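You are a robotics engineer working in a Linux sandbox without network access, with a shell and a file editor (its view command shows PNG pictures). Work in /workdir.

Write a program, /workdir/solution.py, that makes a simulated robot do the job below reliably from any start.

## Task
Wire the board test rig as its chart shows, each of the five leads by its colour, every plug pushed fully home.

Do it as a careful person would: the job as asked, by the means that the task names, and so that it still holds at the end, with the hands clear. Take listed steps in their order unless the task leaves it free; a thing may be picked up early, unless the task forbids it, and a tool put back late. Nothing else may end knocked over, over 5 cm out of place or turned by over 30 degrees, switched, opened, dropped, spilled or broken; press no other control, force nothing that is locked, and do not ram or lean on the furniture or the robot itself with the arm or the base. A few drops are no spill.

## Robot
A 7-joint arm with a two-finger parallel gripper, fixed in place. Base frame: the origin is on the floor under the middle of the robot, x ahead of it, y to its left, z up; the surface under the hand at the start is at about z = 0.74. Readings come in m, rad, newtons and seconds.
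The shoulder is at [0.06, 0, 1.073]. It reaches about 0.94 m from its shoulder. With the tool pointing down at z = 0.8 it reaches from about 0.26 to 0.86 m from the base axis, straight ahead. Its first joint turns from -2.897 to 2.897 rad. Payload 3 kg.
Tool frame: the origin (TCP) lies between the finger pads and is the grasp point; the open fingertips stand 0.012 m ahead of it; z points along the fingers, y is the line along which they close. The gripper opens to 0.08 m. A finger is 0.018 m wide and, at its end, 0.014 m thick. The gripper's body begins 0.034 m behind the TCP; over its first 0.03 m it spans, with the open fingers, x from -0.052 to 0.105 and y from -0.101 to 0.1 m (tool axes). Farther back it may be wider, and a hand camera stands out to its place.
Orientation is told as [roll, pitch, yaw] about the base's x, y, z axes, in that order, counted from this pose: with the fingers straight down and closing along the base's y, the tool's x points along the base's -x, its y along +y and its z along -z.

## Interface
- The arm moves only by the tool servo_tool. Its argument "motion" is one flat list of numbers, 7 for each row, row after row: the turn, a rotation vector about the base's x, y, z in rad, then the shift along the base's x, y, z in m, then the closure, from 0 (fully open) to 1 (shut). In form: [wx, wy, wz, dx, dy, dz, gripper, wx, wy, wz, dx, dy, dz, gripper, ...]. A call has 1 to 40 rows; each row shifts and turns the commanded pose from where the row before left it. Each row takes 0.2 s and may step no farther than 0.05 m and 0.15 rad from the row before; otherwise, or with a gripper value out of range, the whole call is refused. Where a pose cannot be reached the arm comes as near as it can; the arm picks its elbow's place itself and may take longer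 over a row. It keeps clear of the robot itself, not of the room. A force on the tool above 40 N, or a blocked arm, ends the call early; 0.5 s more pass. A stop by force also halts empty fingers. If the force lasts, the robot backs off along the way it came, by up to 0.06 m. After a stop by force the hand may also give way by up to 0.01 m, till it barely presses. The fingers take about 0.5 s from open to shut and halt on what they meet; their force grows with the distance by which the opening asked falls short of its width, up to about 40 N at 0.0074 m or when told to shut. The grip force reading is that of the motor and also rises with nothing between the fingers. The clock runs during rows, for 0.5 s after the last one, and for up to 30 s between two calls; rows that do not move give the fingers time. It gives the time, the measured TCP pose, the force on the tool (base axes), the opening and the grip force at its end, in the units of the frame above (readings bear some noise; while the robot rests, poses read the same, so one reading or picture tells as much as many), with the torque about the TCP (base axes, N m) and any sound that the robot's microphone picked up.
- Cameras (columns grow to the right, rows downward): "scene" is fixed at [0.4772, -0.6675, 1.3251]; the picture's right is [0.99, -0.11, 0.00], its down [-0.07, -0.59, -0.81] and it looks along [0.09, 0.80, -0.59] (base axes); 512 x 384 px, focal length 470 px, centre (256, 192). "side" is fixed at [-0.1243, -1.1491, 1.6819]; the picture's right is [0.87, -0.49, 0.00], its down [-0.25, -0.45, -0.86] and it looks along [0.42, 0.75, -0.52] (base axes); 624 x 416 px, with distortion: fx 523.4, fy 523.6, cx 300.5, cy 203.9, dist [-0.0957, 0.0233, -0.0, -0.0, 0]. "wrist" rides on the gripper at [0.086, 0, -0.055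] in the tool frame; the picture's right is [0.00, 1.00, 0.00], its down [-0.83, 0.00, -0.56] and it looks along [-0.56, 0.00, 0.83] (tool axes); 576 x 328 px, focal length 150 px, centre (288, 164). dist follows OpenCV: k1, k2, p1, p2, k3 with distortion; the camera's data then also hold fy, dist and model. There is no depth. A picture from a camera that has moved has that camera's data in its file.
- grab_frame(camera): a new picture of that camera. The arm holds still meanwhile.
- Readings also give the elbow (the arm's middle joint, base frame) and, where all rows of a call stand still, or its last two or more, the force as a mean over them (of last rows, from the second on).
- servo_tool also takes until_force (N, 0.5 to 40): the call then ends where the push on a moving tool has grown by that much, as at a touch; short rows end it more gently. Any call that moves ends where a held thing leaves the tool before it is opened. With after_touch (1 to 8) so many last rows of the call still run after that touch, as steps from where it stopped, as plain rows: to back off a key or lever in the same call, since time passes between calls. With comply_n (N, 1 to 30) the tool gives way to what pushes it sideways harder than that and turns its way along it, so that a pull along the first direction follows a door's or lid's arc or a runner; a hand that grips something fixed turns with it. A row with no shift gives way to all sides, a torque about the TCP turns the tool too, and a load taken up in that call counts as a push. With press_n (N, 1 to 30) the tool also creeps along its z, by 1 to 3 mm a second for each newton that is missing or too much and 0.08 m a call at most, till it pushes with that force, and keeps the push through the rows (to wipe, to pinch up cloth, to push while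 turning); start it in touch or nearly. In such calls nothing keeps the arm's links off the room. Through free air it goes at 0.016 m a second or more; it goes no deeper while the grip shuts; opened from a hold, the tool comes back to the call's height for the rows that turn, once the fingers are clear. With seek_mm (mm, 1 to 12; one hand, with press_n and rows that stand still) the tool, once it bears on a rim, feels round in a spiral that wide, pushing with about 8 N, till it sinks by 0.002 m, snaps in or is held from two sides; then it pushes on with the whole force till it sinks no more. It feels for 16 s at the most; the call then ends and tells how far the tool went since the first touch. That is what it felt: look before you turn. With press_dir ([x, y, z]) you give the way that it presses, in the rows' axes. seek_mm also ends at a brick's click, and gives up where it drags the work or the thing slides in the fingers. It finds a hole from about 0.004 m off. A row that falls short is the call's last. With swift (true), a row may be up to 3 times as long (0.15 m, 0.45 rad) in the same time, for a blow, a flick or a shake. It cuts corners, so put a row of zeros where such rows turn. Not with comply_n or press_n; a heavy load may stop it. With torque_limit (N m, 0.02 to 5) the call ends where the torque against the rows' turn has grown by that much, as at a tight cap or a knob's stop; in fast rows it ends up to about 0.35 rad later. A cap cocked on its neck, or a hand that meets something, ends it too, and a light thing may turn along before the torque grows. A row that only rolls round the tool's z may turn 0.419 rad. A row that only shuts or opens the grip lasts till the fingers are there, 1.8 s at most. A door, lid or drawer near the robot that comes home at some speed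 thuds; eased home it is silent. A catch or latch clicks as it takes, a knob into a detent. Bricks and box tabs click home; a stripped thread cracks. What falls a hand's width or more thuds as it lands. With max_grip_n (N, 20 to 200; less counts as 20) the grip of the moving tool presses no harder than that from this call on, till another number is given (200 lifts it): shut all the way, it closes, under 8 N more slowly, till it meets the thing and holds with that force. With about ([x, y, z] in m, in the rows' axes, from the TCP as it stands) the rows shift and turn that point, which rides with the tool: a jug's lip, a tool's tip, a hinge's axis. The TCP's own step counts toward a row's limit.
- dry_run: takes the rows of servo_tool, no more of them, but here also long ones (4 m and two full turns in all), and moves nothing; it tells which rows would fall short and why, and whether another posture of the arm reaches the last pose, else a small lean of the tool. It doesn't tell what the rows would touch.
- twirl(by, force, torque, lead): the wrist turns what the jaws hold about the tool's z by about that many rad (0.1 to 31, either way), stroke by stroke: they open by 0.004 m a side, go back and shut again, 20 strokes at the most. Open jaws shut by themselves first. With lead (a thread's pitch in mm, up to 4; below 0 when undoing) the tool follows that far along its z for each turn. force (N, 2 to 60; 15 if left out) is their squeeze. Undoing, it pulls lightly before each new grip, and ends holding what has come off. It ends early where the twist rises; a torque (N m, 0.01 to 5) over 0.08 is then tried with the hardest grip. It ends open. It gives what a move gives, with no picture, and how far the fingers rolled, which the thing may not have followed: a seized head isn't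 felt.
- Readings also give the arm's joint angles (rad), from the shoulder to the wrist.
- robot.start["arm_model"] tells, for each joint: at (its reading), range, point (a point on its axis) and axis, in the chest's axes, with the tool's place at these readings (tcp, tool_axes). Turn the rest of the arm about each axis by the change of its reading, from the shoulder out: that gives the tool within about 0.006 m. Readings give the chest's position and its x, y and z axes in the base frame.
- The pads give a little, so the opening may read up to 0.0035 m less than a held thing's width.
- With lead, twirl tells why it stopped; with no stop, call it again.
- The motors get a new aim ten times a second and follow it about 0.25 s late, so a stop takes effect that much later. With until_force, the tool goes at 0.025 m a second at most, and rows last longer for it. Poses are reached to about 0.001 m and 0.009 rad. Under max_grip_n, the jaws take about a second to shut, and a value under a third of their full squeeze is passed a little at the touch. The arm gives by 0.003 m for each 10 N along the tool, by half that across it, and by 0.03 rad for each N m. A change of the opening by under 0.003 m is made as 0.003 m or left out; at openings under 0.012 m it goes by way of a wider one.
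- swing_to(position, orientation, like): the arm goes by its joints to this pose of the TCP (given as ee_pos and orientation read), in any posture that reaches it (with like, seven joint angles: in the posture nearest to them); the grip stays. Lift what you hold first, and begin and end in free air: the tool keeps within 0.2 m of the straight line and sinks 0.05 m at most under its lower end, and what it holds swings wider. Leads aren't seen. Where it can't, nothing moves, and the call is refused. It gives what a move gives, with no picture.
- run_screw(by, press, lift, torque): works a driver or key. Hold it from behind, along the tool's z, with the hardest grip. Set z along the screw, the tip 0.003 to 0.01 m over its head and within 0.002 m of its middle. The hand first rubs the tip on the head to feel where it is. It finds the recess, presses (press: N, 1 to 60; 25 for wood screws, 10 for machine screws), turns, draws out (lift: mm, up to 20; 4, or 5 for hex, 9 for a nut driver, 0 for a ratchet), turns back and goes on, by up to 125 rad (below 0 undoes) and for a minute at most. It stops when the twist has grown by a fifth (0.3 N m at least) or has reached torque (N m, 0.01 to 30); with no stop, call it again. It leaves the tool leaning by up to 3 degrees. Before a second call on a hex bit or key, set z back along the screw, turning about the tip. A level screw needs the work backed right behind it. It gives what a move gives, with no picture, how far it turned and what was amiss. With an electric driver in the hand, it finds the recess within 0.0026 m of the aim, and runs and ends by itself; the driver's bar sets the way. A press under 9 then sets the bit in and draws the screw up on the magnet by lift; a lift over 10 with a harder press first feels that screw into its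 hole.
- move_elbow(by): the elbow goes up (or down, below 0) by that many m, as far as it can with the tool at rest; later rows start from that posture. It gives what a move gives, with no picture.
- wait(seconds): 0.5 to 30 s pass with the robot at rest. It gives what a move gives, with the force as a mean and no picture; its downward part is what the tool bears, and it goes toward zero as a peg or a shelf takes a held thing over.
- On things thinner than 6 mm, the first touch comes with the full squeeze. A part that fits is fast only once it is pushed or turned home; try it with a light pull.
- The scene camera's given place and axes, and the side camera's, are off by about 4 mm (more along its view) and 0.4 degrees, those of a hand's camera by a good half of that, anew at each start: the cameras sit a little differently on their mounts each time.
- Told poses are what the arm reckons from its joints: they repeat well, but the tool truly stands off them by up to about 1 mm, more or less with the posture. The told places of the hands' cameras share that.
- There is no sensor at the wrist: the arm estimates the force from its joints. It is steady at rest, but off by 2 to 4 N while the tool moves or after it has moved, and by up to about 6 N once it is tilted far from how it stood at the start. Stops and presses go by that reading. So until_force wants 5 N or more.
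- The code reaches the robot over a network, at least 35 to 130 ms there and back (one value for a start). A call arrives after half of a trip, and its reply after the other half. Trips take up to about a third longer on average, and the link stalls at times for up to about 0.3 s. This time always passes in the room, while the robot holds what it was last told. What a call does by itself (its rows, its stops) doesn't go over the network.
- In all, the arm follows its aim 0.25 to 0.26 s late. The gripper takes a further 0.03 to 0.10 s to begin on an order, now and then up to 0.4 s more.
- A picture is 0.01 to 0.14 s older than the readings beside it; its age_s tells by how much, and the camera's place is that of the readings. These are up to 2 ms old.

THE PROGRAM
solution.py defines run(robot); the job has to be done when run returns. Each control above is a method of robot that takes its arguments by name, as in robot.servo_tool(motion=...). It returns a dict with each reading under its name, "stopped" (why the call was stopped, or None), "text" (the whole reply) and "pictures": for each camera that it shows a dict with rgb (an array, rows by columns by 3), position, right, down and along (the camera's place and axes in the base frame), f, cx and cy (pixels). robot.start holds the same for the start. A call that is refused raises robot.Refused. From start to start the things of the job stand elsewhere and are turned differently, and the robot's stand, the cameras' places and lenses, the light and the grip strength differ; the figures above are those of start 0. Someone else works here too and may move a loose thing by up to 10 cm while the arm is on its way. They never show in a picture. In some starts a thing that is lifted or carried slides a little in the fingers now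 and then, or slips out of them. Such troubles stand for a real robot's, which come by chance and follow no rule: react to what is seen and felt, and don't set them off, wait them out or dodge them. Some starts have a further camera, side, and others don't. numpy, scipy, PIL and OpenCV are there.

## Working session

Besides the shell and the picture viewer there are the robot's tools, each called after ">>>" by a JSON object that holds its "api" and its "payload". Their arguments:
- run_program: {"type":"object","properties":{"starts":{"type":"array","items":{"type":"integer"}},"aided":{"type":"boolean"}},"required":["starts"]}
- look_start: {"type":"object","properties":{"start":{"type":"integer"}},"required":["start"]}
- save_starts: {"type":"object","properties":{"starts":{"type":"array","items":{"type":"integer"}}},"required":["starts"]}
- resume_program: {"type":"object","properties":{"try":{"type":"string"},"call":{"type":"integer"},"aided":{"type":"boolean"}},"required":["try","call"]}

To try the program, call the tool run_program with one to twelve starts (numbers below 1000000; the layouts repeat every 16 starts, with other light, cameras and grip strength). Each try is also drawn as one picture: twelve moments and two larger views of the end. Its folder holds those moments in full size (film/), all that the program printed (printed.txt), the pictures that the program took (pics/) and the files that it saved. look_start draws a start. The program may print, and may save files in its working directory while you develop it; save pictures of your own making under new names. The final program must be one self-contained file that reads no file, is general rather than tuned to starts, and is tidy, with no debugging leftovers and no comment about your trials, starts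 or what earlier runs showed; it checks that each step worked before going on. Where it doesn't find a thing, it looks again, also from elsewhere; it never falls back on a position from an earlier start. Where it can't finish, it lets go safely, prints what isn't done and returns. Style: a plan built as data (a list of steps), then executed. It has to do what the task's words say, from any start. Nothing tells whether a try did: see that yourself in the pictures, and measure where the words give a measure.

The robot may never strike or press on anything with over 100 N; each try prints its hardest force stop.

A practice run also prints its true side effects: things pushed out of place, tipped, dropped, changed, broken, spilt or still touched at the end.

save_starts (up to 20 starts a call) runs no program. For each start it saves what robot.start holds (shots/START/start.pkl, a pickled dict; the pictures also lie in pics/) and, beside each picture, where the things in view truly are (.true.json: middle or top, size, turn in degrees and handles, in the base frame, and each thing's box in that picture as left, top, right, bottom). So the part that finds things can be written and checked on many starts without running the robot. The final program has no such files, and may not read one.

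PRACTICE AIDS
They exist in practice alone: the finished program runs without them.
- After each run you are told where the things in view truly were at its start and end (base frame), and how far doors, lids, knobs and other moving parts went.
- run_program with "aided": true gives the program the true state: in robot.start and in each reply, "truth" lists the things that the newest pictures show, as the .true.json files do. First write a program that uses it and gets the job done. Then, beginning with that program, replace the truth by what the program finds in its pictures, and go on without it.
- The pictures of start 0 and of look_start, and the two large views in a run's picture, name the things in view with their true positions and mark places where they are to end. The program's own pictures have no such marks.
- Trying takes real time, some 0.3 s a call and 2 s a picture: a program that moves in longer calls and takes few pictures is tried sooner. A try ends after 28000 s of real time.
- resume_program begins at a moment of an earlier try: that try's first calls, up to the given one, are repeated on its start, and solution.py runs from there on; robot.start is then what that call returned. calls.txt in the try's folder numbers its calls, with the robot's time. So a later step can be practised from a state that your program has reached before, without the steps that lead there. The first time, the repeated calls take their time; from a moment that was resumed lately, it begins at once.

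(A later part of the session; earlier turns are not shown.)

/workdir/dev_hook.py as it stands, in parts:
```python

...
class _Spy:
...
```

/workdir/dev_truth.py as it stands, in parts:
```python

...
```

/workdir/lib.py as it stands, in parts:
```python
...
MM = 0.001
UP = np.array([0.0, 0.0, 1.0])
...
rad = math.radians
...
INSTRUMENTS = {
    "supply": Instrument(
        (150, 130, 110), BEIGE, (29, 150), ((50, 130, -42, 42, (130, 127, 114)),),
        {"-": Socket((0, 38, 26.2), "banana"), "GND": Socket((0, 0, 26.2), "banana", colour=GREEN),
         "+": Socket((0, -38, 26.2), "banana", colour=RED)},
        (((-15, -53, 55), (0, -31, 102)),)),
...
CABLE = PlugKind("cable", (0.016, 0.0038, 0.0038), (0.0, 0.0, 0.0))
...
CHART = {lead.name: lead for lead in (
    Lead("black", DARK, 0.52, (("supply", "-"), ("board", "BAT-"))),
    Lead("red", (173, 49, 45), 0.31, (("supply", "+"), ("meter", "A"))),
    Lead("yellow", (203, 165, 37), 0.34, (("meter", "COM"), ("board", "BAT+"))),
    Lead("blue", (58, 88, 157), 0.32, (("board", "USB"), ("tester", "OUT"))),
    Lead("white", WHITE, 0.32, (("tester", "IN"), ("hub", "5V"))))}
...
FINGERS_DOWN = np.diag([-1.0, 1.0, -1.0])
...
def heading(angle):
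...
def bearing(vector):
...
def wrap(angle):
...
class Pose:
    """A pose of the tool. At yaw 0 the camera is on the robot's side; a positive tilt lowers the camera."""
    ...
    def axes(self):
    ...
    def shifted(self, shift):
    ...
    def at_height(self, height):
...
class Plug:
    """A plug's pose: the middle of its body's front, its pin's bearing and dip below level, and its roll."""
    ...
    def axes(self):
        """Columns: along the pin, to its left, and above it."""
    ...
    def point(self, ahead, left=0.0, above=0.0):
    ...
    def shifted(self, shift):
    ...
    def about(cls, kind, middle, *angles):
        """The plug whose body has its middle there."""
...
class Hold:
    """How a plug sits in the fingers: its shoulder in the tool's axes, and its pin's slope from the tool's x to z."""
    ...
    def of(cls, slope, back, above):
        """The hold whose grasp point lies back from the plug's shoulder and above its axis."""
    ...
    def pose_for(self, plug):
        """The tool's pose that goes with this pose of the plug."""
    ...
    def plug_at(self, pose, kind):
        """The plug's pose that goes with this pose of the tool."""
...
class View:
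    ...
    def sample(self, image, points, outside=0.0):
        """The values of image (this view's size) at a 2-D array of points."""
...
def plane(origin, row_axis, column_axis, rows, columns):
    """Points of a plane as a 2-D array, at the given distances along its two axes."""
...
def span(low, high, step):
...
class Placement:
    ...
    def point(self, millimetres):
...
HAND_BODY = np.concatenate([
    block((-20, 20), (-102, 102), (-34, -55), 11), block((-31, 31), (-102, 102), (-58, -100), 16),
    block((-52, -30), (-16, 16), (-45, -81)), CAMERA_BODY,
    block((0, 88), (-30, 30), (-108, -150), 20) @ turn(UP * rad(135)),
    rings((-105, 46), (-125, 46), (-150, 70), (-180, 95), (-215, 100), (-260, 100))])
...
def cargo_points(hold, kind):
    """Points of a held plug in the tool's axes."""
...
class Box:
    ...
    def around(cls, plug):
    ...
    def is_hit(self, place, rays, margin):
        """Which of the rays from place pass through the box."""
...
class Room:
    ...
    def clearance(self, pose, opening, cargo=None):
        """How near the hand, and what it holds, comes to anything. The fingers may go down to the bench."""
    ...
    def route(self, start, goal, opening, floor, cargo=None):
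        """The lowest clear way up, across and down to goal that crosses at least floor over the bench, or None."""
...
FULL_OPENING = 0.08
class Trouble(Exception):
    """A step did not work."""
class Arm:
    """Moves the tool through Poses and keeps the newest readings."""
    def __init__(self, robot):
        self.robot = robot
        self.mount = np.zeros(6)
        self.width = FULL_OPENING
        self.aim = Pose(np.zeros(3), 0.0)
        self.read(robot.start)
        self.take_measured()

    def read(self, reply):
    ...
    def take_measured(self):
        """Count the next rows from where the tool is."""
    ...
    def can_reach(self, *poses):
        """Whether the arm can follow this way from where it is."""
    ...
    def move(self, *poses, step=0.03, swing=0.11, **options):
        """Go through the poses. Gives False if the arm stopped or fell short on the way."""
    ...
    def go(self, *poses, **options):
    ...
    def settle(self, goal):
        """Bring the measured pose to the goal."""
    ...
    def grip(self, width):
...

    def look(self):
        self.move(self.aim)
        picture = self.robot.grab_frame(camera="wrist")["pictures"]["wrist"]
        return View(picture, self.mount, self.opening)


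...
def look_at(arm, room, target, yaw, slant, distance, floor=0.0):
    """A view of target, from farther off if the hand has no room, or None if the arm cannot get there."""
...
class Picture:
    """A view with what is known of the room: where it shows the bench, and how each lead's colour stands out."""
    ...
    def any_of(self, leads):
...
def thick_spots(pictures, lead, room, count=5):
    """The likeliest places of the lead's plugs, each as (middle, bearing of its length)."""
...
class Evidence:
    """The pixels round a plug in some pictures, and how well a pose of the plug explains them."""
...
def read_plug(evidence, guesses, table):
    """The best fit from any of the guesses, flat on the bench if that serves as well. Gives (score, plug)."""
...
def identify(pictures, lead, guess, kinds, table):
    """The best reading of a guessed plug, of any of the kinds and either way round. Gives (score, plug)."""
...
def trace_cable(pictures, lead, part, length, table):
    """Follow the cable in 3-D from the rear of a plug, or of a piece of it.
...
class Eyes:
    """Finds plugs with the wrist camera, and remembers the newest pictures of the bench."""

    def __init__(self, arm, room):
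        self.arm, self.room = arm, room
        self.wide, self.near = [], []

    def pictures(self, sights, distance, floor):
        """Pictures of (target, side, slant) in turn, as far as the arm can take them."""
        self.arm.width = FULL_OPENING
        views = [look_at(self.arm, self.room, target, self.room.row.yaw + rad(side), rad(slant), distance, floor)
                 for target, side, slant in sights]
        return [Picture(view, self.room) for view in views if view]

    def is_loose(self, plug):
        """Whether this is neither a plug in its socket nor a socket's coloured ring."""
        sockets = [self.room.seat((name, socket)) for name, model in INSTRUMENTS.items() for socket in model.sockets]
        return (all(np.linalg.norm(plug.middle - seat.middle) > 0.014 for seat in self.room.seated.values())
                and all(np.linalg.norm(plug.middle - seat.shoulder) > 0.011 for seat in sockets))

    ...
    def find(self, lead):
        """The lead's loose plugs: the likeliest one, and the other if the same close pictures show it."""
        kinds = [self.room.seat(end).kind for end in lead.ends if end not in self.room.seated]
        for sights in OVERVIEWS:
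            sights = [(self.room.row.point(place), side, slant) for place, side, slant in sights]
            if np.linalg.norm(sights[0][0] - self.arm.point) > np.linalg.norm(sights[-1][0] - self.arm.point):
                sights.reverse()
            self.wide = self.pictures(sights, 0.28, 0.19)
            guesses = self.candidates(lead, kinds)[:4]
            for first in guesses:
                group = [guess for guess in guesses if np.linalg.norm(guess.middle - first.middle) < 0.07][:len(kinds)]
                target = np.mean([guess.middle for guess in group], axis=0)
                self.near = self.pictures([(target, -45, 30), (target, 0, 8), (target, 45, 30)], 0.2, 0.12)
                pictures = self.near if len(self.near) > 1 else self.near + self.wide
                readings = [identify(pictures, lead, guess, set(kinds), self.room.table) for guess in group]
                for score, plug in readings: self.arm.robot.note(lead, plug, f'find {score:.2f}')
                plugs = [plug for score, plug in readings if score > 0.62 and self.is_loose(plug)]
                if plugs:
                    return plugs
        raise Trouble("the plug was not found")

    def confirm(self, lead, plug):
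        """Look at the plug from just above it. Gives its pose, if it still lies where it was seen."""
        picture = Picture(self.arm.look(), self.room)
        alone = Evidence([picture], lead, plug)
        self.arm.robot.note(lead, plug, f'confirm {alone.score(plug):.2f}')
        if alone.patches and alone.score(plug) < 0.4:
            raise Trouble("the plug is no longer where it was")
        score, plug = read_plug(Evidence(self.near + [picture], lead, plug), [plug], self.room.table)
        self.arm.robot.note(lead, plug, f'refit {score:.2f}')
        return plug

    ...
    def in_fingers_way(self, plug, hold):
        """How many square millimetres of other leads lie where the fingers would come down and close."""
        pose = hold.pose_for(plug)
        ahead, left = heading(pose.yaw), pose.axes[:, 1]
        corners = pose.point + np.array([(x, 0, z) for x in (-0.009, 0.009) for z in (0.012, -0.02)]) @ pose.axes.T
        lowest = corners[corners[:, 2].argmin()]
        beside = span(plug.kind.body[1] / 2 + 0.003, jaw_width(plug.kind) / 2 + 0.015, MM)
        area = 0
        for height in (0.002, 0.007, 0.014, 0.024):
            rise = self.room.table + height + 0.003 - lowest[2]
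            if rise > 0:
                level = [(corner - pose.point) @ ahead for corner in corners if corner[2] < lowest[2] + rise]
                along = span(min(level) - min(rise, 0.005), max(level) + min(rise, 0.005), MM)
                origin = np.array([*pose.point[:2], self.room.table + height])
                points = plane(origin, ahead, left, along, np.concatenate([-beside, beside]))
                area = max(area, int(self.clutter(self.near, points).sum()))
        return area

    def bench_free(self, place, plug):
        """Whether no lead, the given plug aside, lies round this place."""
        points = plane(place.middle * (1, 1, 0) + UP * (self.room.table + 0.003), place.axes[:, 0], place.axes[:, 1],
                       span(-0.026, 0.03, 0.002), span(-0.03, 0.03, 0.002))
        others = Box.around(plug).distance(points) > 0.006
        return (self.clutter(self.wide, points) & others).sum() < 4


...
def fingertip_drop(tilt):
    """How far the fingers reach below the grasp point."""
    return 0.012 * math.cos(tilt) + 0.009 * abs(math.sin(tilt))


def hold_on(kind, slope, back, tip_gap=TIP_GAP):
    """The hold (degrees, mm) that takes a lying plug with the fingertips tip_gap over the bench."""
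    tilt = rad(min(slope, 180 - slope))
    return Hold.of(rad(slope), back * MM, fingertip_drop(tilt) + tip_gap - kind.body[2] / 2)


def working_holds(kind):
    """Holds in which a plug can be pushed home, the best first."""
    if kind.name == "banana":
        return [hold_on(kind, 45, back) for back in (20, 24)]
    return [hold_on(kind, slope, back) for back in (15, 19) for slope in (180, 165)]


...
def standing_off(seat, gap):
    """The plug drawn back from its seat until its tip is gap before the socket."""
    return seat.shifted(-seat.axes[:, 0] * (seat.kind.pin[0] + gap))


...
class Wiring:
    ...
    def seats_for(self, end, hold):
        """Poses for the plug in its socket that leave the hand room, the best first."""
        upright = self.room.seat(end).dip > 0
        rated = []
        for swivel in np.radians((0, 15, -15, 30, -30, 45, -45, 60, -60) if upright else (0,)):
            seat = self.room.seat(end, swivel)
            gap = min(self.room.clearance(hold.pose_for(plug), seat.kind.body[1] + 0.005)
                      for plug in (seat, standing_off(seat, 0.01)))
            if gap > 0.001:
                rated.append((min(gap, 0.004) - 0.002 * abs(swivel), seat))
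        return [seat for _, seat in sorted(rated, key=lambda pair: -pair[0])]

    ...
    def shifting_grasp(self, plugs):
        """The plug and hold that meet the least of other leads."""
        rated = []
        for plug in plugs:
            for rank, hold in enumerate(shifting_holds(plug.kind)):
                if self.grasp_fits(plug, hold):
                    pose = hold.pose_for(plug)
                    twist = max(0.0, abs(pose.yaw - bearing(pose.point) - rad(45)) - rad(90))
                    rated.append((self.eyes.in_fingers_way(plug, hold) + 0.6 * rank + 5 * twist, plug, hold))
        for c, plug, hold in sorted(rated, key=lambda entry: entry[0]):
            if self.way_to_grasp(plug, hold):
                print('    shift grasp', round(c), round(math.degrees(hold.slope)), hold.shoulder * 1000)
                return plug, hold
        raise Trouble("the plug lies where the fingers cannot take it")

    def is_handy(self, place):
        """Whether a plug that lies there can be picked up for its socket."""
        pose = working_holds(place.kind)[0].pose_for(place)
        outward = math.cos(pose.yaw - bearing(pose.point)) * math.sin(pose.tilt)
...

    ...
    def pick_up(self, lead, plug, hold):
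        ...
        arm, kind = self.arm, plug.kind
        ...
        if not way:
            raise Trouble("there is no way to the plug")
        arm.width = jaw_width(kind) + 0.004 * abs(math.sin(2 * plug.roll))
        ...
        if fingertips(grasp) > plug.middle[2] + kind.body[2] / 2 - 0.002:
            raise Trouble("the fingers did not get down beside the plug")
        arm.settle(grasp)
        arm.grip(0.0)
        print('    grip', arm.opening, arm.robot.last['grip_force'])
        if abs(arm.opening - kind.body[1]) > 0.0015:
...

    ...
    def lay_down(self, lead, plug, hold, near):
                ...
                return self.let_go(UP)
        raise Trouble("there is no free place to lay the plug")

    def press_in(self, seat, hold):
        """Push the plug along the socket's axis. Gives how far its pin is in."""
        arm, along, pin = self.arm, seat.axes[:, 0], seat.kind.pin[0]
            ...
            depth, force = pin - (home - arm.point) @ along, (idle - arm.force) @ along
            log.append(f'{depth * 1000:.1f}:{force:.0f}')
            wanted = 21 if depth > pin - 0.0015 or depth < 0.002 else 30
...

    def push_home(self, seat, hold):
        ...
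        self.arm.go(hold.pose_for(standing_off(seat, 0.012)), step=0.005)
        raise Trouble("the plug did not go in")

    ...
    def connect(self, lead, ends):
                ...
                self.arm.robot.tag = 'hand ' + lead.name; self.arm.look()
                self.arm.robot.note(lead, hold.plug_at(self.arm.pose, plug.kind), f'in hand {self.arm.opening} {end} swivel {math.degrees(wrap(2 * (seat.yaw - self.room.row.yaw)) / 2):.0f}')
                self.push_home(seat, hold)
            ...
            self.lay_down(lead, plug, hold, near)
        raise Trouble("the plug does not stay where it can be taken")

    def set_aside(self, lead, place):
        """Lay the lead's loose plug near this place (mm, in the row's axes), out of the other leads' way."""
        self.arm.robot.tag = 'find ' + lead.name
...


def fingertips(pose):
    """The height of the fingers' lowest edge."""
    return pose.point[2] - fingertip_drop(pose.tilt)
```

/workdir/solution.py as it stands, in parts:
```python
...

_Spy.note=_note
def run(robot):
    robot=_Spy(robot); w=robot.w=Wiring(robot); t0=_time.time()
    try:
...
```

View /workdir/v/m.png

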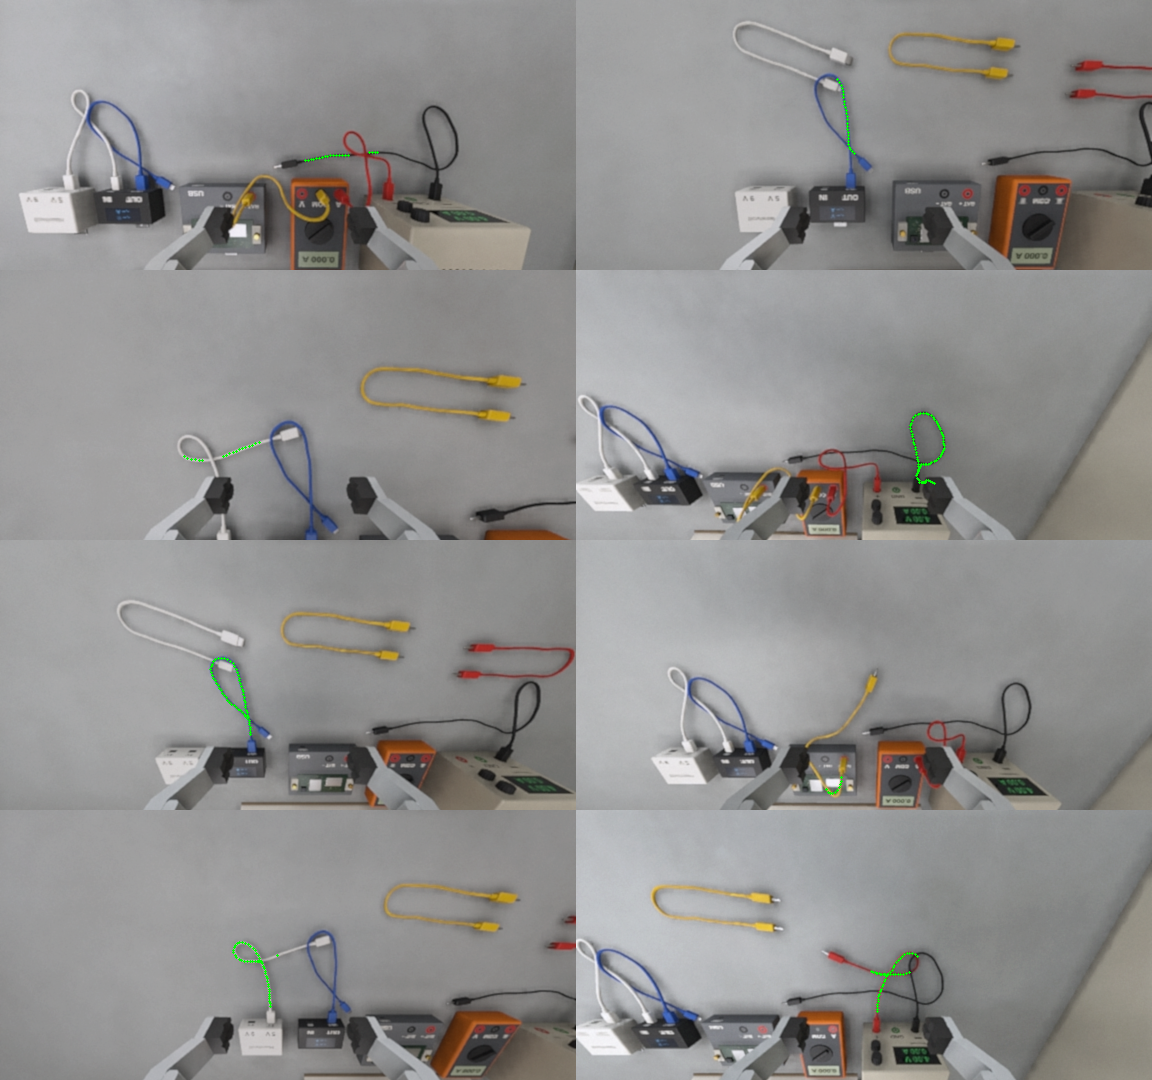

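```bash
cd /workdir; cp src/h_job.py old_h_job.py; cp src/g_eyes.py old_g_eyes.py
cat > src/g_eyes.py <<'E'


OVERVIEWS = (
    [((-80, left, 0), 0, 22) for left in (-390, -230, -70, 90)],
    [((depth, left, 0), side, 25) for left, side in ((-420, 40), (-220, -30), (-20, 30), (200, -30))
     for depth in (-20, -230)])


class Eyes:
    """Finds plugs with the wrist camera, and remembers the newest pictures of the bench."""

    def __init__(self, arm, room):
        self.arm, self.room = arm, room
        self.wide, self.near = [], []

    def pictures(self, sights, distance, floor):
        """Pictures of (target, side, slant) in turn, as far as the arm can take them."""
        self.arm.width = FULL_OPENING
        views = [look_at(self.arm, self.room, target, self.room.row.yaw + rad(side), rad(slant), distance, floor)
                 for target, side, slant in sights]
        return [Picture(view, self.room) for view in views if view]

    def look_closely(self, target):
        near = self.pictures([(target, -45, 30), (target, 0, 8), (target, 45, 30)], 0.2, 0.12)
        self.near = near if len(near) > 1 else near + self.wide

    def is_loose(self, plug):
        """Whether this is neither a plug in its socket nor a socket's coloured ring."""
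        sockets = [self.room.seat((name, socket)) for name, model in INSTRUMENTS.items() for socket in model.sockets]
        return (all(np.linalg.norm(plug.middle - seat.middle) > 0.014 for seat in self.room.seated.values())
                and all(np.linalg.norm(plug.middle - seat.shoulder) > 0.011 for seat in sockets))

    def candidates(self, lead, kinds):
        readings = [identify(self.wide, lead, Plug.about(kinds[0], middle, yaw), kinds[:1], self.room.table)
                    for middle, yaw in thick_spots(self.wide, lead, self.room)]
        kept = []
        for score, plug in sorted(readings, key=lambda reading: -reading[0]):
            if score > 0.5 and self.is_loose(plug) and all(np.linalg.norm(plug.middle - other.middle) > 0.012
                                                           for other in kept):
                kept.append(plug)
        return kept

    def find(self, lead):
        """The lead's loose plugs: the likeliest one, and the other if the same close pictures show it."""
        self.arm.robot.tag = 'find ' + lead.name  # dev
        kinds = [self.room.seat(end).kind for end in lead.ends if end not in self.room.seated]
        for sights in OVERVIEWS:
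            sights = [(self.room.row.point(place), side, slant) for place, side, slant in sights]
            if np.linalg.norm(sights[0][0] - self.arm.point) > np.linalg.norm(sights[-1][0] - self.arm.point):
                sights.reverse()
            self.wide = self.pictures(sights, 0.28, 0.19)
            guesses = self.candidates(lead, kinds)[:4]
            for first in guesses:
                group = [guess for guess in guesses if np.linalg.norm(guess.middle - first.middle) < 0.07][:len(kinds)]
                self.look_closely(np.mean([guess.middle for guess in group], axis=0))
                readings = [identify(self.near, lead, guess, set(kinds), self.room.table) for guess in group]
                for score, plug in readings: self.arm.robot.note(lead, plug, f'find {score:.2f}')  # dev
                plugs = [plug for score, plug in readings if score > 0.62 and self.is_loose(plug)]
                if plugs:
                    return sorted(plugs, key=lambda plug: self.room.gap(plug.middle))
        return []

    def cable_behind(self, lead, plug):
        """Pieces of cable that lead to this plug, each with its distance from it."""
        return trace_cable(self.near, lead, plug, 0.16, self.room.table)

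    def cable_beyond(self, lead, seat):
        """The same for a plug that is out of sight, by following the cable from the lead's other end."""
        far = [(along, piece) for along, piece in trace_cable(self.wide, lead, seat, lead.length - 0.08, self.room.table)
               if self.room.gap(piece.middle) > 0.03]
        if len(far) < 10:
            return []
        along, start = far[-10]
        self.look_closely(start.middle)
        return [(max(0.0, lead.length - 0.06 - along - farther), Plug.about(CABLE, piece.middle, piece.yaw + math.pi))
                for farther, piece in trace_cable(self.near, lead, start, 0.08, self.room.table)]

    def confirm(self, lead, plug):
        """Look at the plug from just above it. Gives its pose, if it still lies where it was seen."""
        self.arm.robot.tag = 'hover ' + lead.name  # dev
        picture = Picture(self.arm.look(), self.room)
        alone = Evidence([picture], lead, plug)
        if alone.patches and alone.score(plug) < 0.4:
            raise Trouble("the plug is no longer where it was")
        score, plug = read_plug(Evidence(self.near + [picture], lead, plug), [plug], self.room.table)
        self.arm.robot.note(lead, plug, f'refit {alone.score(plug):.2f} {score:.2f}')  # dev
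        return plug

    def clutter(self, pictures, points, plug):
        """Which of the points (a 2-D array) all the pictures show as taken by some lead, this plug aside."""
        least, count = 1.0, 0
        for picture in pictures:
            view = picture.view
            shown = view.sample(picture.bench.astype(np.float32), points) > 0.7
            shown &= ~Box.around(plug).is_hit(view.place, points - view.place, 0.002)
            value = view.sample(picture.any_of(CHART.values()), points)
            least, count = np.minimum(least, np.where(shown, value, 1.0)), count + shown
        return (least > 0.45) & (count >= 2)

    def in_fingers_way(self, plug, hold):
        """How many square millimetres of other leads lie where the fingers would come down and close."""
        pose = hold.pose_for(plug)
        ahead, left = heading(pose.yaw), pose.axes[:, 1]
        corners = pose.point + np.array([(x, 0, z) for x in (-0.009, 0.009) for z in (0.012, -0.02)]) @ pose.axes.T
        lowest = corners[corners[:, 2].argmin()]
        beside = span(plug.kind.body[1] / 2 + 0.003, jaw_width(plug.kind) / 2 + 0.015, MM)
        area = 0
        for height in (0.002, 0.007, 0.014, 0.024):
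            rise = self.room.table + height + 0.003 - lowest[2]
            if rise > 0:
                level = [(corner - pose.point) @ ahead for corner in corners if corner[2] < lowest[2] + rise]
                along = span(min(level) - min(rise, 0.005), max(level) + min(rise, 0.005), MM)
                origin = np.array([*pose.point[:2], self.room.table + height])
                points = plane(origin, ahead, left, along, np.concatenate([-beside, beside]))
                area = max(area, int(self.clutter(self.near, points, plug).sum()))
        return area

    def bench_free(self, place, plug):
        """Whether no lead, the given plug aside, lies round this place."""
        points = plane(place.middle * (1, 1, 0) + UP * (self.room.table + 0.003), place.axes[:, 0], place.axes[:, 1],
                       span(-0.026, 0.03, 0.002), span(-0.03, 0.03, 0.002))
        return self.clutter(self.wide, points, plug).sum() < 4

    def stands_out(self, lead, seat):
        """How far the plug stands out of its socket, or None if it is not there."""
        self.arm.robot.tag = 'check ' + lead.name  # dev
        self.look_closely(seat.middle)
        self.arm.robot.note(lead, seat, 'seated')  # dev
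        return 0.0
E
cat > src/h_job.py <<'E'


# ---------------------------------------------------------------- handling plugs

TIP_GAP = 0.0012
OVER_CABLES = 0.0045
HOVER = 0.04
SNAG_FORCE = 14
PROBES = ((0, 0), (0, 1.5), (0, -1.5), (1.4, 0), (-1.4, 0), (0, 3), (0, -3), (1.4, 2), (-1.4, -2), (-1.4, 2), (1.4, -2))


def fingertip_drop(tilt):
    """How far the fingers reach below the grasp point."""
    return 0.012 * math.cos(tilt) + 0.009 * abs(math.sin(tilt))


def fingertips(pose):
    """The height of the fingers' lowest edge."""
    return pose.point[2] - fingertip_drop(pose.tilt)


def hold_on(kind, slope, back, tip_gap=TIP_GAP):
    """The hold (degrees, mm) that takes a lying plug with the fingertips tip_gap over the bench."""
    tilt = rad(min(slope, 180 - slope))
    return Hold.of(rad(slope), back * MM, fingertip_drop(tilt) + tip_gap - kind.body[2] / 2)


def working_holds(kind):
    """Holds in which a plug can be pushed home, the best first."""
    if kind.name == "banana":
        return [hold_on(kind, 45, back) for back in (20, 24)]
    return [hold_on(kind, slope, back) for back in (15, 19) for slope in (180, 165)]


def shifting_holds(kind):
    """Holds that serve to lay a plug, or a piece of cable, elsewhere."""
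    if kind == CABLE:
        return [hold_on(kind, slope, 8, -0.003) for slope in (180, 0)]
    return [hold_on(kind, slope, back, gap)
            for gap in (TIP_GAP, OVER_CABLES) for back in (14, 22, 5) for slope in (180, 0, 20, 160)]


def jaw_width(kind):
    return max(kind.body[1] + 0.009, 0.016)


def standing_off(seat, gap):
    """The plug drawn back from its seat until its tip is gap before the socket."""
    return seat.shifted(-seat.axes[:, 0] * (seat.kind.pin[0] + gap))


def approach_gap(end):
    return 0.03 if INSTRUMENTS[end[0]].size[2] > 60 else 0.015


@dataclass(frozen=True)
class Grasp:
    """A hold on a part of a lead: on a plug, or on a piece of cable that lies behind (m) its plug."""
    lead: Lead
    part: Plug
    hold: Hold
    behind: float = 0.0

    @property
    def pose(self):
        return self.hold.pose_for(self.part)

    @property
    def cargo(self):
        return cargo_points(self.hold, self.part.kind)


class Planner:
    """Chooses grasps, ways and places that the hand has room for and the arm can reach."""

    def __init__(self, arm, room, eyes):
        self.arm, self.room, self.eyes = arm, room, eyes
        self.tried = []

    def fits(self, grasp):
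        return min(self.room.clearance(grasp.pose.shifted(UP * rise), jaw_width(grasp.part.kind))
                   for rise in (0, HOVER)) > 0.003

    def times_tried(self, grasp):
        """How often the fingers have gone for this lead at this very spot."""
        return sum(other.lead == grasp.lead and np.linalg.norm(other.pose.point - grasp.pose.point) < 0.006
                   for other in self.tried)

    def way_to(self, grasp):
        way = self.room.route(self.arm.aim, grasp.pose.shifted(UP * HOVER), jaw_width(grasp.part.kind), 0.15)
        return way if way and self.arm.can_reach(*way, grasp.pose) else None

    def seats_for(self, end, hold):
        """Poses for the plug in its socket that leave the hand room, the best first."""
        upright = self.room.seat(end).dip > 0
        rated = []
        for swivel in np.radians((0, 15, -15, 30, -30, 45, -45, 60, -60) if upright else (0,)):
            seat = self.room.seat(end, swivel)
            gap = min(self.room.clearance(hold.pose_for(plug), seat.kind.body[1] + 0.005)
                      for plug in (seat, standing_off(seat, 0.01)))
            if gap > 0.001:
                rated.append((min(gap, 0.004) - 0.002 * abs(swivel), seat))
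        return [seat for _, seat in sorted(rated, key=lambda pair: -pair[0])]

    def carry(self, grasp, end, before=()):
        """A seat and the way to it, from the last of the poses before or else from where the tool is; or None."""
        start, hold = before[-1] if before else self.arm.aim, grasp.hold
        for seat in self.seats_for(end, hold):
            goal = hold.pose_for(standing_off(seat, approach_gap(end)))
            over_others = np.linalg.norm(goal.point - start.point) > 0.25 and grasp.lead.length > 0.4 and seat.dip > 0
            way = self.room.route(start, goal, seat.kind.body[1], 0.16 if over_others else 0.04, grasp.cargo)
            if way and self.arm.can_reach(*before, *way, hold.pose_for(seat.shifted(seat.axes[:, 0] * 0.012))):
                return seat, way
        return None

    def working_grasp(self, lead, plugs, ends):
        """A grasp in which a plug can be both picked up and pushed home in one of the sockets, or None."""
        for plug, end in itertools.product(plugs, ends):
            for hold in working_holds(plug.kind) if plug.kind == self.room.seat(end).kind else ():
                grasp = Grasp(lead, plug, hold)
                print('      try', self.fits(grasp), self.eyes.in_fingers_way(plug, hold), self.times_tried(grasp))  # dev
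                if self.fits(grasp) and self.eyes.in_fingers_way(plug, hold) < 10 and self.times_tried(grasp) < 2:
                    way = self.way_to(grasp)
                    if way and self.carry(grasp, end, way + [grasp.pose]):
                        return grasp
        return None

    def shifting_grasp(self, lead, plugs):
        """The grasp, on a plug or else on its cable, that meets the least of other leads."""
        parts = [(0.0, plug) for plug in plugs]
        for plug in plugs:
            parts += self.eyes.cable_behind(lead, plug)[::2]
        for end in lead.ends if not plugs else ():
            if end in self.room.seated:
                parts += self.eyes.cable_beyond(lead, self.room.seated[end])[::2]
        rated = []
        for behind, part in parts:
            for rank, hold in enumerate(shifting_holds(part.kind)):
                grasp = Grasp(lead, part, hold, behind)
                if self.fits(grasp):
                    twist = max(0.0, abs(grasp.pose.yaw - bearing(grasp.pose.point) - rad(45)) - rad(90))
                    cost = self.eyes.in_fingers_way(part, hold) + 0.6 * rank + 5 * twist + 80 * self.times_tried(grasp)
                    rated.append((cost + (50 + 400 * behind if part.kind == CABLE else 0), grasp))
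        for cost, grasp in sorted(rated, key=lambda pair: pair[0]):
            if self.way_to(grasp):
                print('    shift grasp', grasp.part.kind.name, grasp.behind, round(cost), round(math.degrees(grasp.hold.slope)), grasp.hold.shoulder * 1000)  # dev
                return grasp
        raise Trouble("the plug lies where the fingers cannot take it" if plugs else "the plug was not found")

    def is_handy(self, place):
        """Whether a plug that lies there can be picked up for its socket."""
        pose = working_holds(place.kind)[0].pose_for(place)
        outward = math.cos(pose.yaw - bearing(pose.point)) * math.sin(pose.tilt)
        wrist = np.linalg.norm(pose.point[:2]) - 0.2 * outward
        return (abs(pose.yaw - bearing(pose.point) - rad(45)) < rad(125) and 0.42 < wrist < 0.78
                and self.room.gap(pose.point + HAND_BODY @ pose.axes.T) > 0.025)

    def parking_places(self, grasp, near):
        """Poses on the free bench for the held part that leave its plug handy, the nearest first."""
        part, trailing = grasp.part, min(grasp.behind, 0.1)
        anchors = [self.room.seated[end].point(-0.06) for end in grasp.lead.ends if end in self.room.seated]
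        slack = grasp.lead.length - grasp.behind - 0.1
        rated = []
        for depth, left, swing in itertools.product(range(-270, -80, 30), range(-480, 331, 30), range(-150, 181, 30)):
            middle, yaw = self.room.row.point((depth, left, 0)) + UP * part.kind.body[2] / 2, part.yaw + rad(swing)
            if all(np.linalg.norm(middle - heading(yaw) * 0.05 - anchor) < slack for anchor in anchors):
                cost = 0.5 * np.linalg.norm(middle - part.middle) + np.linalg.norm(middle - near) + 0.001 * abs(swing)
                rated.append((cost + trailing * abs(wrap(bearing(part.middle - middle) - yaw)), middle, yaw))
        for _, middle, yaw in sorted(rated, key=lambda entry: entry[0]):
            plug = Plug.about(part.kind, middle + heading(yaw) * trailing, yaw)
            if self.is_handy(plug) and self.eyes.bench_free(plug, part):
                yield Plug.about(part.kind, middle, yaw)

    def way_to_park(self, grasp, near):
        """The way on which the held part is laid down on a free place of the bench."""
        for place in itertools.islice(self.parking_places(grasp, near), 60):
            goal = replace(grasp.hold.pose_for(place), yaw=grasp.pose.yaw + place.yaw - grasp.part.yaw)
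            goal = goal.shifted(UP * max(0.0, self.room.table + TIP_GAP - fingertips(goal)))
            if self.room.clearance(goal, jaw_width(place.kind)) > 0.003:
                way = self.room.route(self.arm.aim, goal.shifted(UP * 0.01), self.arm.opening, 0.05, grasp.cargo)
                if way and self.arm.can_reach(*way, goal):
                    print('    aside', ((place.middle - self.room.row.foot) @ self.room.row.axes * 1000).round(), round(math.degrees(place.yaw - grasp.part.yaw)))  # dev
                    return way + [goal]
        raise Trouble("there is no free place to lay the plug")


class Wiring:
    """The steps of the job, and the skills that they are made of."""

    def __init__(self, robot):
        self.arm = Arm(robot)
        self.room = self.eyes = self.planner = self.held = None

    def lower_beside(self, goal, tip_gap):
        """Bring the open fingers down to goal. Gives whether they got there without meeting anything."""
        arm, table = self.arm, self.room.table
        goal = goal.shifted(UP * max(0.0, table + tip_gap - fingertips(goal)))
        arm.go(goal.shifted(UP * HOVER))
        arm.go(goal.shifted(UP * 0.015), step=0.01)
        arm.settle(goal.shifted(UP * 0.008))
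        if fingertips(goal) < table + 0.003:
            arm.move(goal.shifted(-UP * 0.007), step=0.002, until_force=5)
            print('    touch', round((fingertips(arm.pose) - table) * 1000, 1))  # dev
            free = fingertips(arm.pose) < table + 0.0025
            arm.settle(goal.at_height(arm.point[2] + tip_gap - 0.0004))
        else:
            free = arm.move(goal, step=0.002, until_force=6)
            arm.settle(goal if free else goal.at_height(arm.point[2] + 0.001))
        return free

    def pick_up(self, grasp):
        """Grip the part and note how it sits in the fingers. Gives whether it is a plug that is held squarely."""
        arm, lead, part = self.arm, grasp.lead, grasp.part
        way = self.planner.way_to(grasp)
        if not way:
            raise Trouble("there is no way to the plug")
        self.planner.tried.append(grasp)
        arm.width = jaw_width(part.kind) + 0.004 * abs(math.sin(2 * part.roll))
        arm.go(*way)
        if part.kind != CABLE:
            part = self.eyes.confirm(lead, part)
        free = self.lower_beside(grasp.hold.pose_for(part), 0.0005 if part.kind == CABLE else TIP_GAP)
        if fingertips(arm.pose) > part.middle[2] + part.kind.body[2] / 2 - 0.002:
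            raise Trouble("the fingers did not get down beside the plug")
        arm.grip(0.0)
        print('    grip', arm.opening, arm.robot.last['grip_force'])  # dev
        if not arm.is_holding():
            raise Trouble("the fingers closed on nothing")
        kinds = [self.room.seat(end).kind for end in lead.ends] if part.kind != CABLE else ()
        felt = [kind for kind in kinds if abs(arm.opening - kind.body[1]) < 0.0008]
        if felt:
            part = Plug.about(felt[0], part.middle, part.yaw, part.dip)
        hold = Hold(arm.axes.T @ (part.shoulder - arm.point) * (1, 0, 1), grasp.hold.slope)
        self.held = replace(grasp, part=part, hold=hold)
        return bool(free and felt)

    def carry(self, way):
        """Take the held part along the way; a snag or a slip ends it."""
        self.arm.go(*way, step=0.015, swing=0.08, until_force=SNAG_FORCE)
        if not self.arm.is_holding():
            raise Trouble("the plug slipped out of the fingers")

    def let_go(self, retreat):
        self.arm.grip(self.arm.opening + 0.006)
        self.held = None
        self.arm.go(self.arm.aim.shifted(retreat * 0.03), step=0.008)
        self.arm.go(self.arm.aim.shifted(retreat * 0.03 + UP * 0.02), step=0.015)

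    def lay_down(self, near):
        """Lay the held part on the bench, so that its plug can be taken for its socket."""
        *way, goal = self.planner.way_to_park(self.held, near)
        self.carry(way)
        self.arm.move(goal, step=0.004, until_force=6)
        self.let_go(UP)

    def press_in(self, seat, hold):
        """Push the plug along the socket's axis. Gives how far its pin is in."""
        arm, along, pin = self.arm, seat.axes[:, 0], seat.kind.pin[0]
        home, idle = hold.pose_for(seat).point, arm.force
        log = []  # dev
        for _ in range(25):
            depth, force = pin - (home - arm.point) @ along, (idle - arm.force) @ along
            log.append(f'{depth * 1000:.1f}:{force:.0f}')  # dev
            wanted = 21 if depth > pin - 0.0015 or depth < 0.002 else 30
            if force > wanted or depth > pin + 0.003:
                break
            stride = np.clip((wanted + 2 - force) / 3000, 0.0007, 0.003)
            if not arm.move(arm.aim.shifted(along * stride)):
                break
        print('    push', ' '.join(log), '| side', ((arm.point - home) @ seat.axes * 1000).round(1)[1:], ((arm.force - idle) @ seat.axes).round()[1:])  # dev
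        return depth

    def push_home(self, seat, hold):
        """Feel for the socket, push the plug home and let go of it."""
        arm = self.arm
        for left, above in PROBES:
            trial = seat.shifted(seat.axes @ (0.0, left * MM, above * MM))
            arm.settle(hold.pose_for(standing_off(trial, 0.003)))
            if self.press_in(trial, hold) > seat.kind.pin[0] - 0.002:
                arm.move(replace(arm.aim, point=arm.point))
                return self.let_go(-arm.axes[:, 2])
            arm.go(hold.pose_for(standing_off(trial, 0.003)), step=0.005)
        arm.go(hold.pose_for(standing_off(seat, 0.012)), step=0.005)
        raise Trouble("the plug did not go in")

    def insert(self, ends):
        """Take the held plug to one of these sockets and push it home. Gives whether there was a way to one."""
        lead, hold = self.held.lead, self.held.hold
        for end in ends:
            carry = self.room.seat(end).kind == self.held.part.kind and self.planner.carry(self.held, end)
            if carry:
                seat, way = carry
                self.carry(way)
                self.arm.robot.tag = 'hand ' + lead.name; self.arm.look()  # dev
                self.arm.robot.note(lead, hold.plug_at(self.arm.pose, seat.kind), f'in hand {self.arm.opening} {end} swivel {math.degrees(wrap(2 * (seat.yaw - self.room.row.yaw)) / 2):.0f}')  # dev
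                self.push_home(seat, hold)
                self.room.seated[end] = seat
                self.check(lead, end)
                return True
        return False

    def check(self, lead, end):
        """See that the plug is home in this socket."""
        self.eyes.stands_out(lead, self.room.seated[end])

    def in_front_of(self, point):
        return self.room.row.point((-130, (point - self.room.row.foot) @ self.room.row.axes[:, 1] / MM, 0))

    def recover(self):
        """Lay down whatever is held, and take the open hand up and back to its first posture."""
        arm = self.arm
        try:
            if self.held and arm.is_holding():
                self.lay_down(self.in_front_of(arm.point))
        except Trouble:
            arm.move(arm.aim.at_height(self.room.table + fingertip_drop(arm.aim.tilt) + 0.004), until_force=6)
        self.held = None
        arm.grip(max(arm.opening + 0.006, 0.016))
        arm.move(arm.aim.shifted(UP * 0.03), step=0.008)
        self.stand_clear()

    # the steps that a plan is made of

    def survey(self):
        if not self.room:
            self.room = survey(self.arm)
            self.eyes = Eyes(self.arm, self.room)
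            self.planner = Planner(self.arm, self.room, self.eyes)
            _pk.dump(({n:(p.foot,p.yaw) for n,p in self.room.placements.items()},self.arm.mount),open('rig.pkl','wb'))  # dev
            print('RIG', self.room.row.foot, round(math.degrees(self.room.row.yaw), 1))  # dev

    def connect(self, colour, *which):
        """Push the lead's loose plugs home in these of its two sockets."""
        lead, shifts = CHART[colour], 0
        while ends := [lead.ends[k] for k in which if lead.ends[k] not in self.room.seated]:
            plugs = self.eyes.find(lead)
            working = self.planner.working_grasp(lead, plugs, ends)
            square = self.pick_up(working or self.planner.shifting_grasp(lead, plugs))
            if not (working and square and self.insert(ends)):
                self.lay_down(self.in_front_of(self.room.seat(ends[0]).shoulder))
                shifts += 1
                if shifts > 4:
                    raise Trouble("the plug does not stay where it can be taken")

    def set_aside(self, colour, place):
        """Lay the lead's loose plug near this place (mm, in the row's axes), out of the other leads' way."""
        lead = CHART[colour]
        if sum(end in self.room.seated for end in lead.ends) == 1:
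            self.pick_up(self.planner.shifting_grasp(lead, self.eyes.find(lead)))
            self.lay_down(self.room.row.point(place))

    def stand_clear(self):
        """Take the hand up and away from the rig, into the posture in which the arm began."""
        arm = self.arm
        way = self.room and self.room.route(arm.aim, REST, arm.width, 0.2)
        if arm.move(*(way or [arm.aim.at_height(REST.point[2]), REST])):
            arm.unwind()


# ---------------------------------------------------------------- the plan

REST = Pose(np.array([0.48, 0.0, 1.02]), 0.0)
ATTEMPTS = 4
PLAN = [
    ("survey",),
    ("connect", "black", 0),
    ("set_aside", "black", (-150, 290, 0)),
    ("connect", "blue", 0, 1),
    ("connect", "white", 0, 1),
    ("connect", "red", 0),
    ("connect", "red", 1),
    ("connect", "yellow", 1),
    ("connect", "yellow", 0),
    ("connect", "black", 0, 1),
    ("stand_clear",),
]


def run(robot):
    robot = _Spy(robot)  # dev
    job = Wiring(robot)
    robot.w = job  # dev
    for name, *arguments in PLAN:
        for _ in range(ATTEMPTS):
            print(name, *arguments, robot.last['clock'])  # dev
            try:
                getattr(job, name)(*arguments)
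                break
            except (Trouble, robot.Refused) as trouble:
                print(f"{name} {arguments}: {trouble}")
                job.recover()
        if not job.room:
            break
    missing = [f"{lead.name} lead in {' '.join(end)}" for lead in CHART.values() for end in lead.ends
               if not job.room or end not in job.room.seated]
    print("Not done: " + "; ".join(missing) if missing else "All ten plugs are home.")
    print('END', robot.last['clock'], '\n.' + ' ' * 1500 + '.')  # dev
E
python3 - <<'E'
s=open('/workdir/src/d_arm.py').read()
s=s.replace("""        self.aim = Pose(np.zeros(3), 0.0)
""","""        self.aim = Pose(np.zeros(3), 0.0)
        self.first_joints = [float(angle) for angle in robot.start["joint angles"]]
""")
s=s.replace("""    def look(self):""","""    def is_holding(self):
        return self.width == 0 and self.opening > 0.001

    def unwind(self):
        \"\"\"Keep the tool's pose, but take the posture nearest to the one in which the arm began.\"\"\"
        orientation = Rotation.from_matrix(self.aim.axes @ FINGERS_DOWN).as_euler("xyz")
        try:
            self.read(self.robot.swing_to(position=self.aim.point.tolist(), orientation=orientation.tolist(),
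                                          like=self.first_joints))
        except self.robot.Refused:
            return
        self.take_measured()

    def look(self):""")
open('/workdir/src/d_arm.py','w').write(s)
s=open('/workdir/dev_truth.py').read()
open('/workdir/dev_hook.py','a').write(s+"\n_Spy.note=_note\n")
E
cat > build.sh <<'E'
#!/bin/bash
# ./build.sh final -> solution.py without "# dev" lines ; ./build.sh dev [FILE] -> sources + dev hook (+ FILE)
cd /workdir
if [ "$1" = final ]; then cat src/*.py | grep -v '  # dev$' > solution.py; else cat src/*.py dev_hook.py $2 > solution.py; fi
cat src/*.py | grep -v '  # dev$' > lib.py
python3 -c "import solution"
E
./build.sh dev
```

```text
(no output)
```

>>> {"api": "run_program", "payload": {"starts": [0,9], "aided": true}}

```text
start 0: the program ran to its end; ended at 1199 s after 1036 calls; force stops 0; side effects: none; picture: runs/015_start0/film.png
truly, at the start (base frame, m): red test lead middle [0.512, 0.359, 0.743]; red banana plug middle [0.489, 0.262, 0.746], turned 179.0 degrees; red banana plug middle [0.531, 0.261, 0.746], turned 179.0 degrees; yellow test lead middle [0.467, 0.023, 0.743]; yellow banana plug middle [0.458, 0.128, 0.746], turned -7.0 degrees; yellow banana plug middle [0.5, 0.123, 0.746], turned -7.0 degrees; black test lead middle [0.59, 0.277, 0.742]; black banana plug middle [0.601, 0.125, 0.746], turned -168.0 degrees; black banana plug middle [0.642, 0.134, 0.746], turned -168.0 degrees; white usb lead middle [0.462, -0.226, 0.742]; white wide usb plug middle [0.474, -0.129, 0.744], turned -20.0 degrees; white small usb plug middle [0.514, -0.144, 0.744], turned -20.0 degrees; blue usb lead middle [0.569, -0.185, 0.742]; blue wide usb plug middle [0.583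, -0.085, 0.744], turned -20.0 degrees; blue small usb plug middle [0.622, -0.099, 0.744], turned -20.0 degrees
truly, at the end (base frame, m): red test lead middle [0.635, 0.248, 0.799]; red banana plug middle [0.684, 0.302, 0.766], turned -90.0 degrees; red banana plug middle [0.683, 0.219, 0.787], turned 91.0 degrees; yellow test lead middle [0.735, 0.136, 0.835]; yellow banana plug middle [0.683, 0.19, 0.787], turned -136.0 degrees; yellow banana plug middle [0.691, 0.078, 0.779], turned 90.0 degrees; black test lead middle [0.638, 0.202, 0.779]; black banana plug middle [0.684, 0.378, 0.766], turned -90.0 degrees; black banana plug middle [0.691, 0.04, 0.779], turned -180.0 degrees; white usb lead middle [0.59, -0.208, 0.747]; white wide usb plug middle [0.673, -0.235, 0.754], turned -90.0 degrees; white small usb plug middle [0.672, -0.157, 0.753], turned -90.0 degrees; blue usb lead middle [0.579, -0.066, 0.747]; blue wide usb plug middle [0.673, -0.113, 0.753], turned -90.0 degrees; blue small usb plug middle [0.662, -0.012, 0.753], turned -90.0 degrees
| side [-0.3  1.1] [ 1. -0.]
    seated banana [17, 0, 50] y-135 d90 r0 #148 true-est [0.4, 0.0, 0.2] yaw 89 dip 89
connect black 0 1 1028.8
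    find 0.90 banana [-82, 38, 6] y-83 d0 r0 #155 true-est [1.3, -0.2, 0.4] yaw 0 dip 0
      try False 0 0
      try False 0 0
    shift grasp cable 0.08 83 0 [8.  0.  7.1]
    touch 0.2
    grip 0.0021 40.1
    aside [-180.  -60.    2.] 150
    find 0.92 banana [-94, -22, 6] y9 d0 r0 #162 true-est [0.8, -0.1, 0.4] yaw -19 dip 0
      try True 0 0
    refit 0.91 0.91 banana [-93, -22, 6] y9 d0 r0 #163 true-est [0.3, -0.0, 0.4] yaw -19 dip 0
    touch 0.1
    grip 0.0112 39.9
    in hand 0.0112 ('board', 'BAT-') swivel -0 banana [25, -152, 72] y180 d90 r0 #164 true-est [0.5, 0.3, 0.9] yaw 90 dip 89
    push -3.8:0 -0.2:0 2.1:2 3.8:6 7.4:5 8.2:10 9.7:14 14.1:11 14.2:18 14.2:23 | side [-0.  -0.3] [2. 2.]
    seated banana [25, -150, 43] y180 d90 r0 #167 true-est [0.5, 0.1, 0.0] yaw 90 dip 90
stand_clear 1189.3
All ten plugs are home.
END 1198.7 
.                                                                                                                                                                                                                                                                                                                                                                                                                                                                                                                                                                                                                                                                                                                                                                                                                                                                                                                                                                                                                                                                                                                                                                                                                                                                                                                                                                                                                                                                                                                                                            .

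start 9: the program ran to its end; ended at 2348 s after 2018 calls; force stops 1, the hardest at 40 N; side effects: none; picture: runs/015_start9/film.png
truly, at the start (base frame, m): red test lead middle [0.56, 0.336, 0.744]; red banana plug middle [0.523, 0.244, 0.746], turned 162.0 degrees; red banana plug middle [0.491, 0.281, 0.746], turned 117.0 degrees; yellow test lead middle [0.482, -0.093, 0.743]; yellow banana plug middle [0.482, 0.012, 0.746], turned -11.0 degrees; yellow banana plug middle [0.523, 0.003, 0.746], turned -11.0 degrees; black test lead middle [0.605, 0.244, 0.743]; black banana plug middle [0.581, 0.096, 0.746], turned 174.0 degrees; black banana plug middle [0.623, 0.092, 0.746], turned 179.0 degrees; white usb lead middle [0.51, -0.247, 0.742]; white wide usb plug middle [0.509, -0.15, 0.744], turned -12.0 degrees; white small usb plug middle [0.55, -0.159, 0.744], turned -12.0 degrees; blue usb lead middle [0.655, -0.328, 0.742]; blue wide usb plug middle [0.608, -0.239, 0.744], turned 19.0 degrees; blue small usb plug middle [0.648, -0.226, 0.744], turned 19.0 degrees
truly, at the end (base frame, m): red test lead middle [0.574, 0.254, 0.75]; red banana plug middle [0.684, 0.252, 0.766], turned -90.0 degrees; red banana plug middle [0.525, 0.16, 0.747], turned 133.0 degrees; yellow test lead middle [0.704, 0.08, 0.87]; yellow banana plug middle [0.683, 0.14, 0.787], turned -180.0 degrees; yellow banana plug middle [0.691, 0.028, 0.779], turned 90.0 degrees; black test lead middle [0.633, 0.153, 0.779]; black banana plug middle [0.691, -0.01, 0.779], turned 90.0 degrees; black banana plug middle [0.684, 0.328, 0.766], turned -90.0 degrees; white usb lead middle [0.592, -0.261, 0.747]; white wide usb plug middle [0.673, -0.285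, 0.754], turned -90.0 degrees; white small usb plug middle [0.672, -0.207, 0.753], turned -90.0 degrees; blue usb lead middle [0.586, -0.129, 0.747]; blue wide usb plug middle [0.673, -0.163, 0.753], turned -90.0 degrees; blue small usb plug middle [0.662, -0.062, 0.753], turned -90.0 degrees
  grip 0.0112 31.8
    in hand 0.0112 ('meter', 'COM') swivel 0 banana [16, 0, 80] y-180 d90 r0 #308 true-est [0.2, -1.1, -1.0] yaw 92 dip 85
    push -3.1:0 0.3:1 2.1:2 4.3:6 7.8:6 7.8:12 8.3:18 8.7:24 10.0:28 10.5:30 15.4:20 15.4:24 | side [-0.   1.5] [5. 5.]
    seated banana [17, 0, 50] y-180 d90 r0 #311 true-est [0.5, -0.4, 0.6] yaw 90 dip 89
connect black 0 1 2240.0
    find 0.87 banana [-211, 237, 6] y-137 d0 r0 #318 true-est [1.2, -0.1, 0.4] yaw 0 dip 0
      try True 0 0
    refit 0.90 0.88 banana [-211, 237, 6] y-137 d0 r0 #319 true-est [0.9, -0.3, 0.4] yaw 0 dip 0
    touch 0.3
    grip 0.0112 32.1
    in hand 0.0112 ('board', 'BAT-') swivel -0 banana [23, -149, 72] y180 d90 r0 #320 true-est [1.0, -0.6, 1.5] yaw 0 dip 90
    push -2.9:0 0.7:0 2.8:4 4.3:7 7.8:6 8.7:10 9.8:15 13.9:10 14.0:19 14.0:22 | side [ 0.1 -0.7] [2. 1.]
    seated banana [25, -150, 42] y180 d90 r0 #323 true-est [0.5, -0.6, 0.3] yaw 0 dip 90
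stand_clear 2339.6
Not done: red lead in meter A
END 2347.9 
.                                                                                                                                                                                                                                                                                                                                                                                                                                                                                                                                                                                                                                                                                                                                                                                                                                                                                                                                                                                                                                                                                                                                                                                                                                                                                                                                                                                                                                                                                                                                                            .
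```

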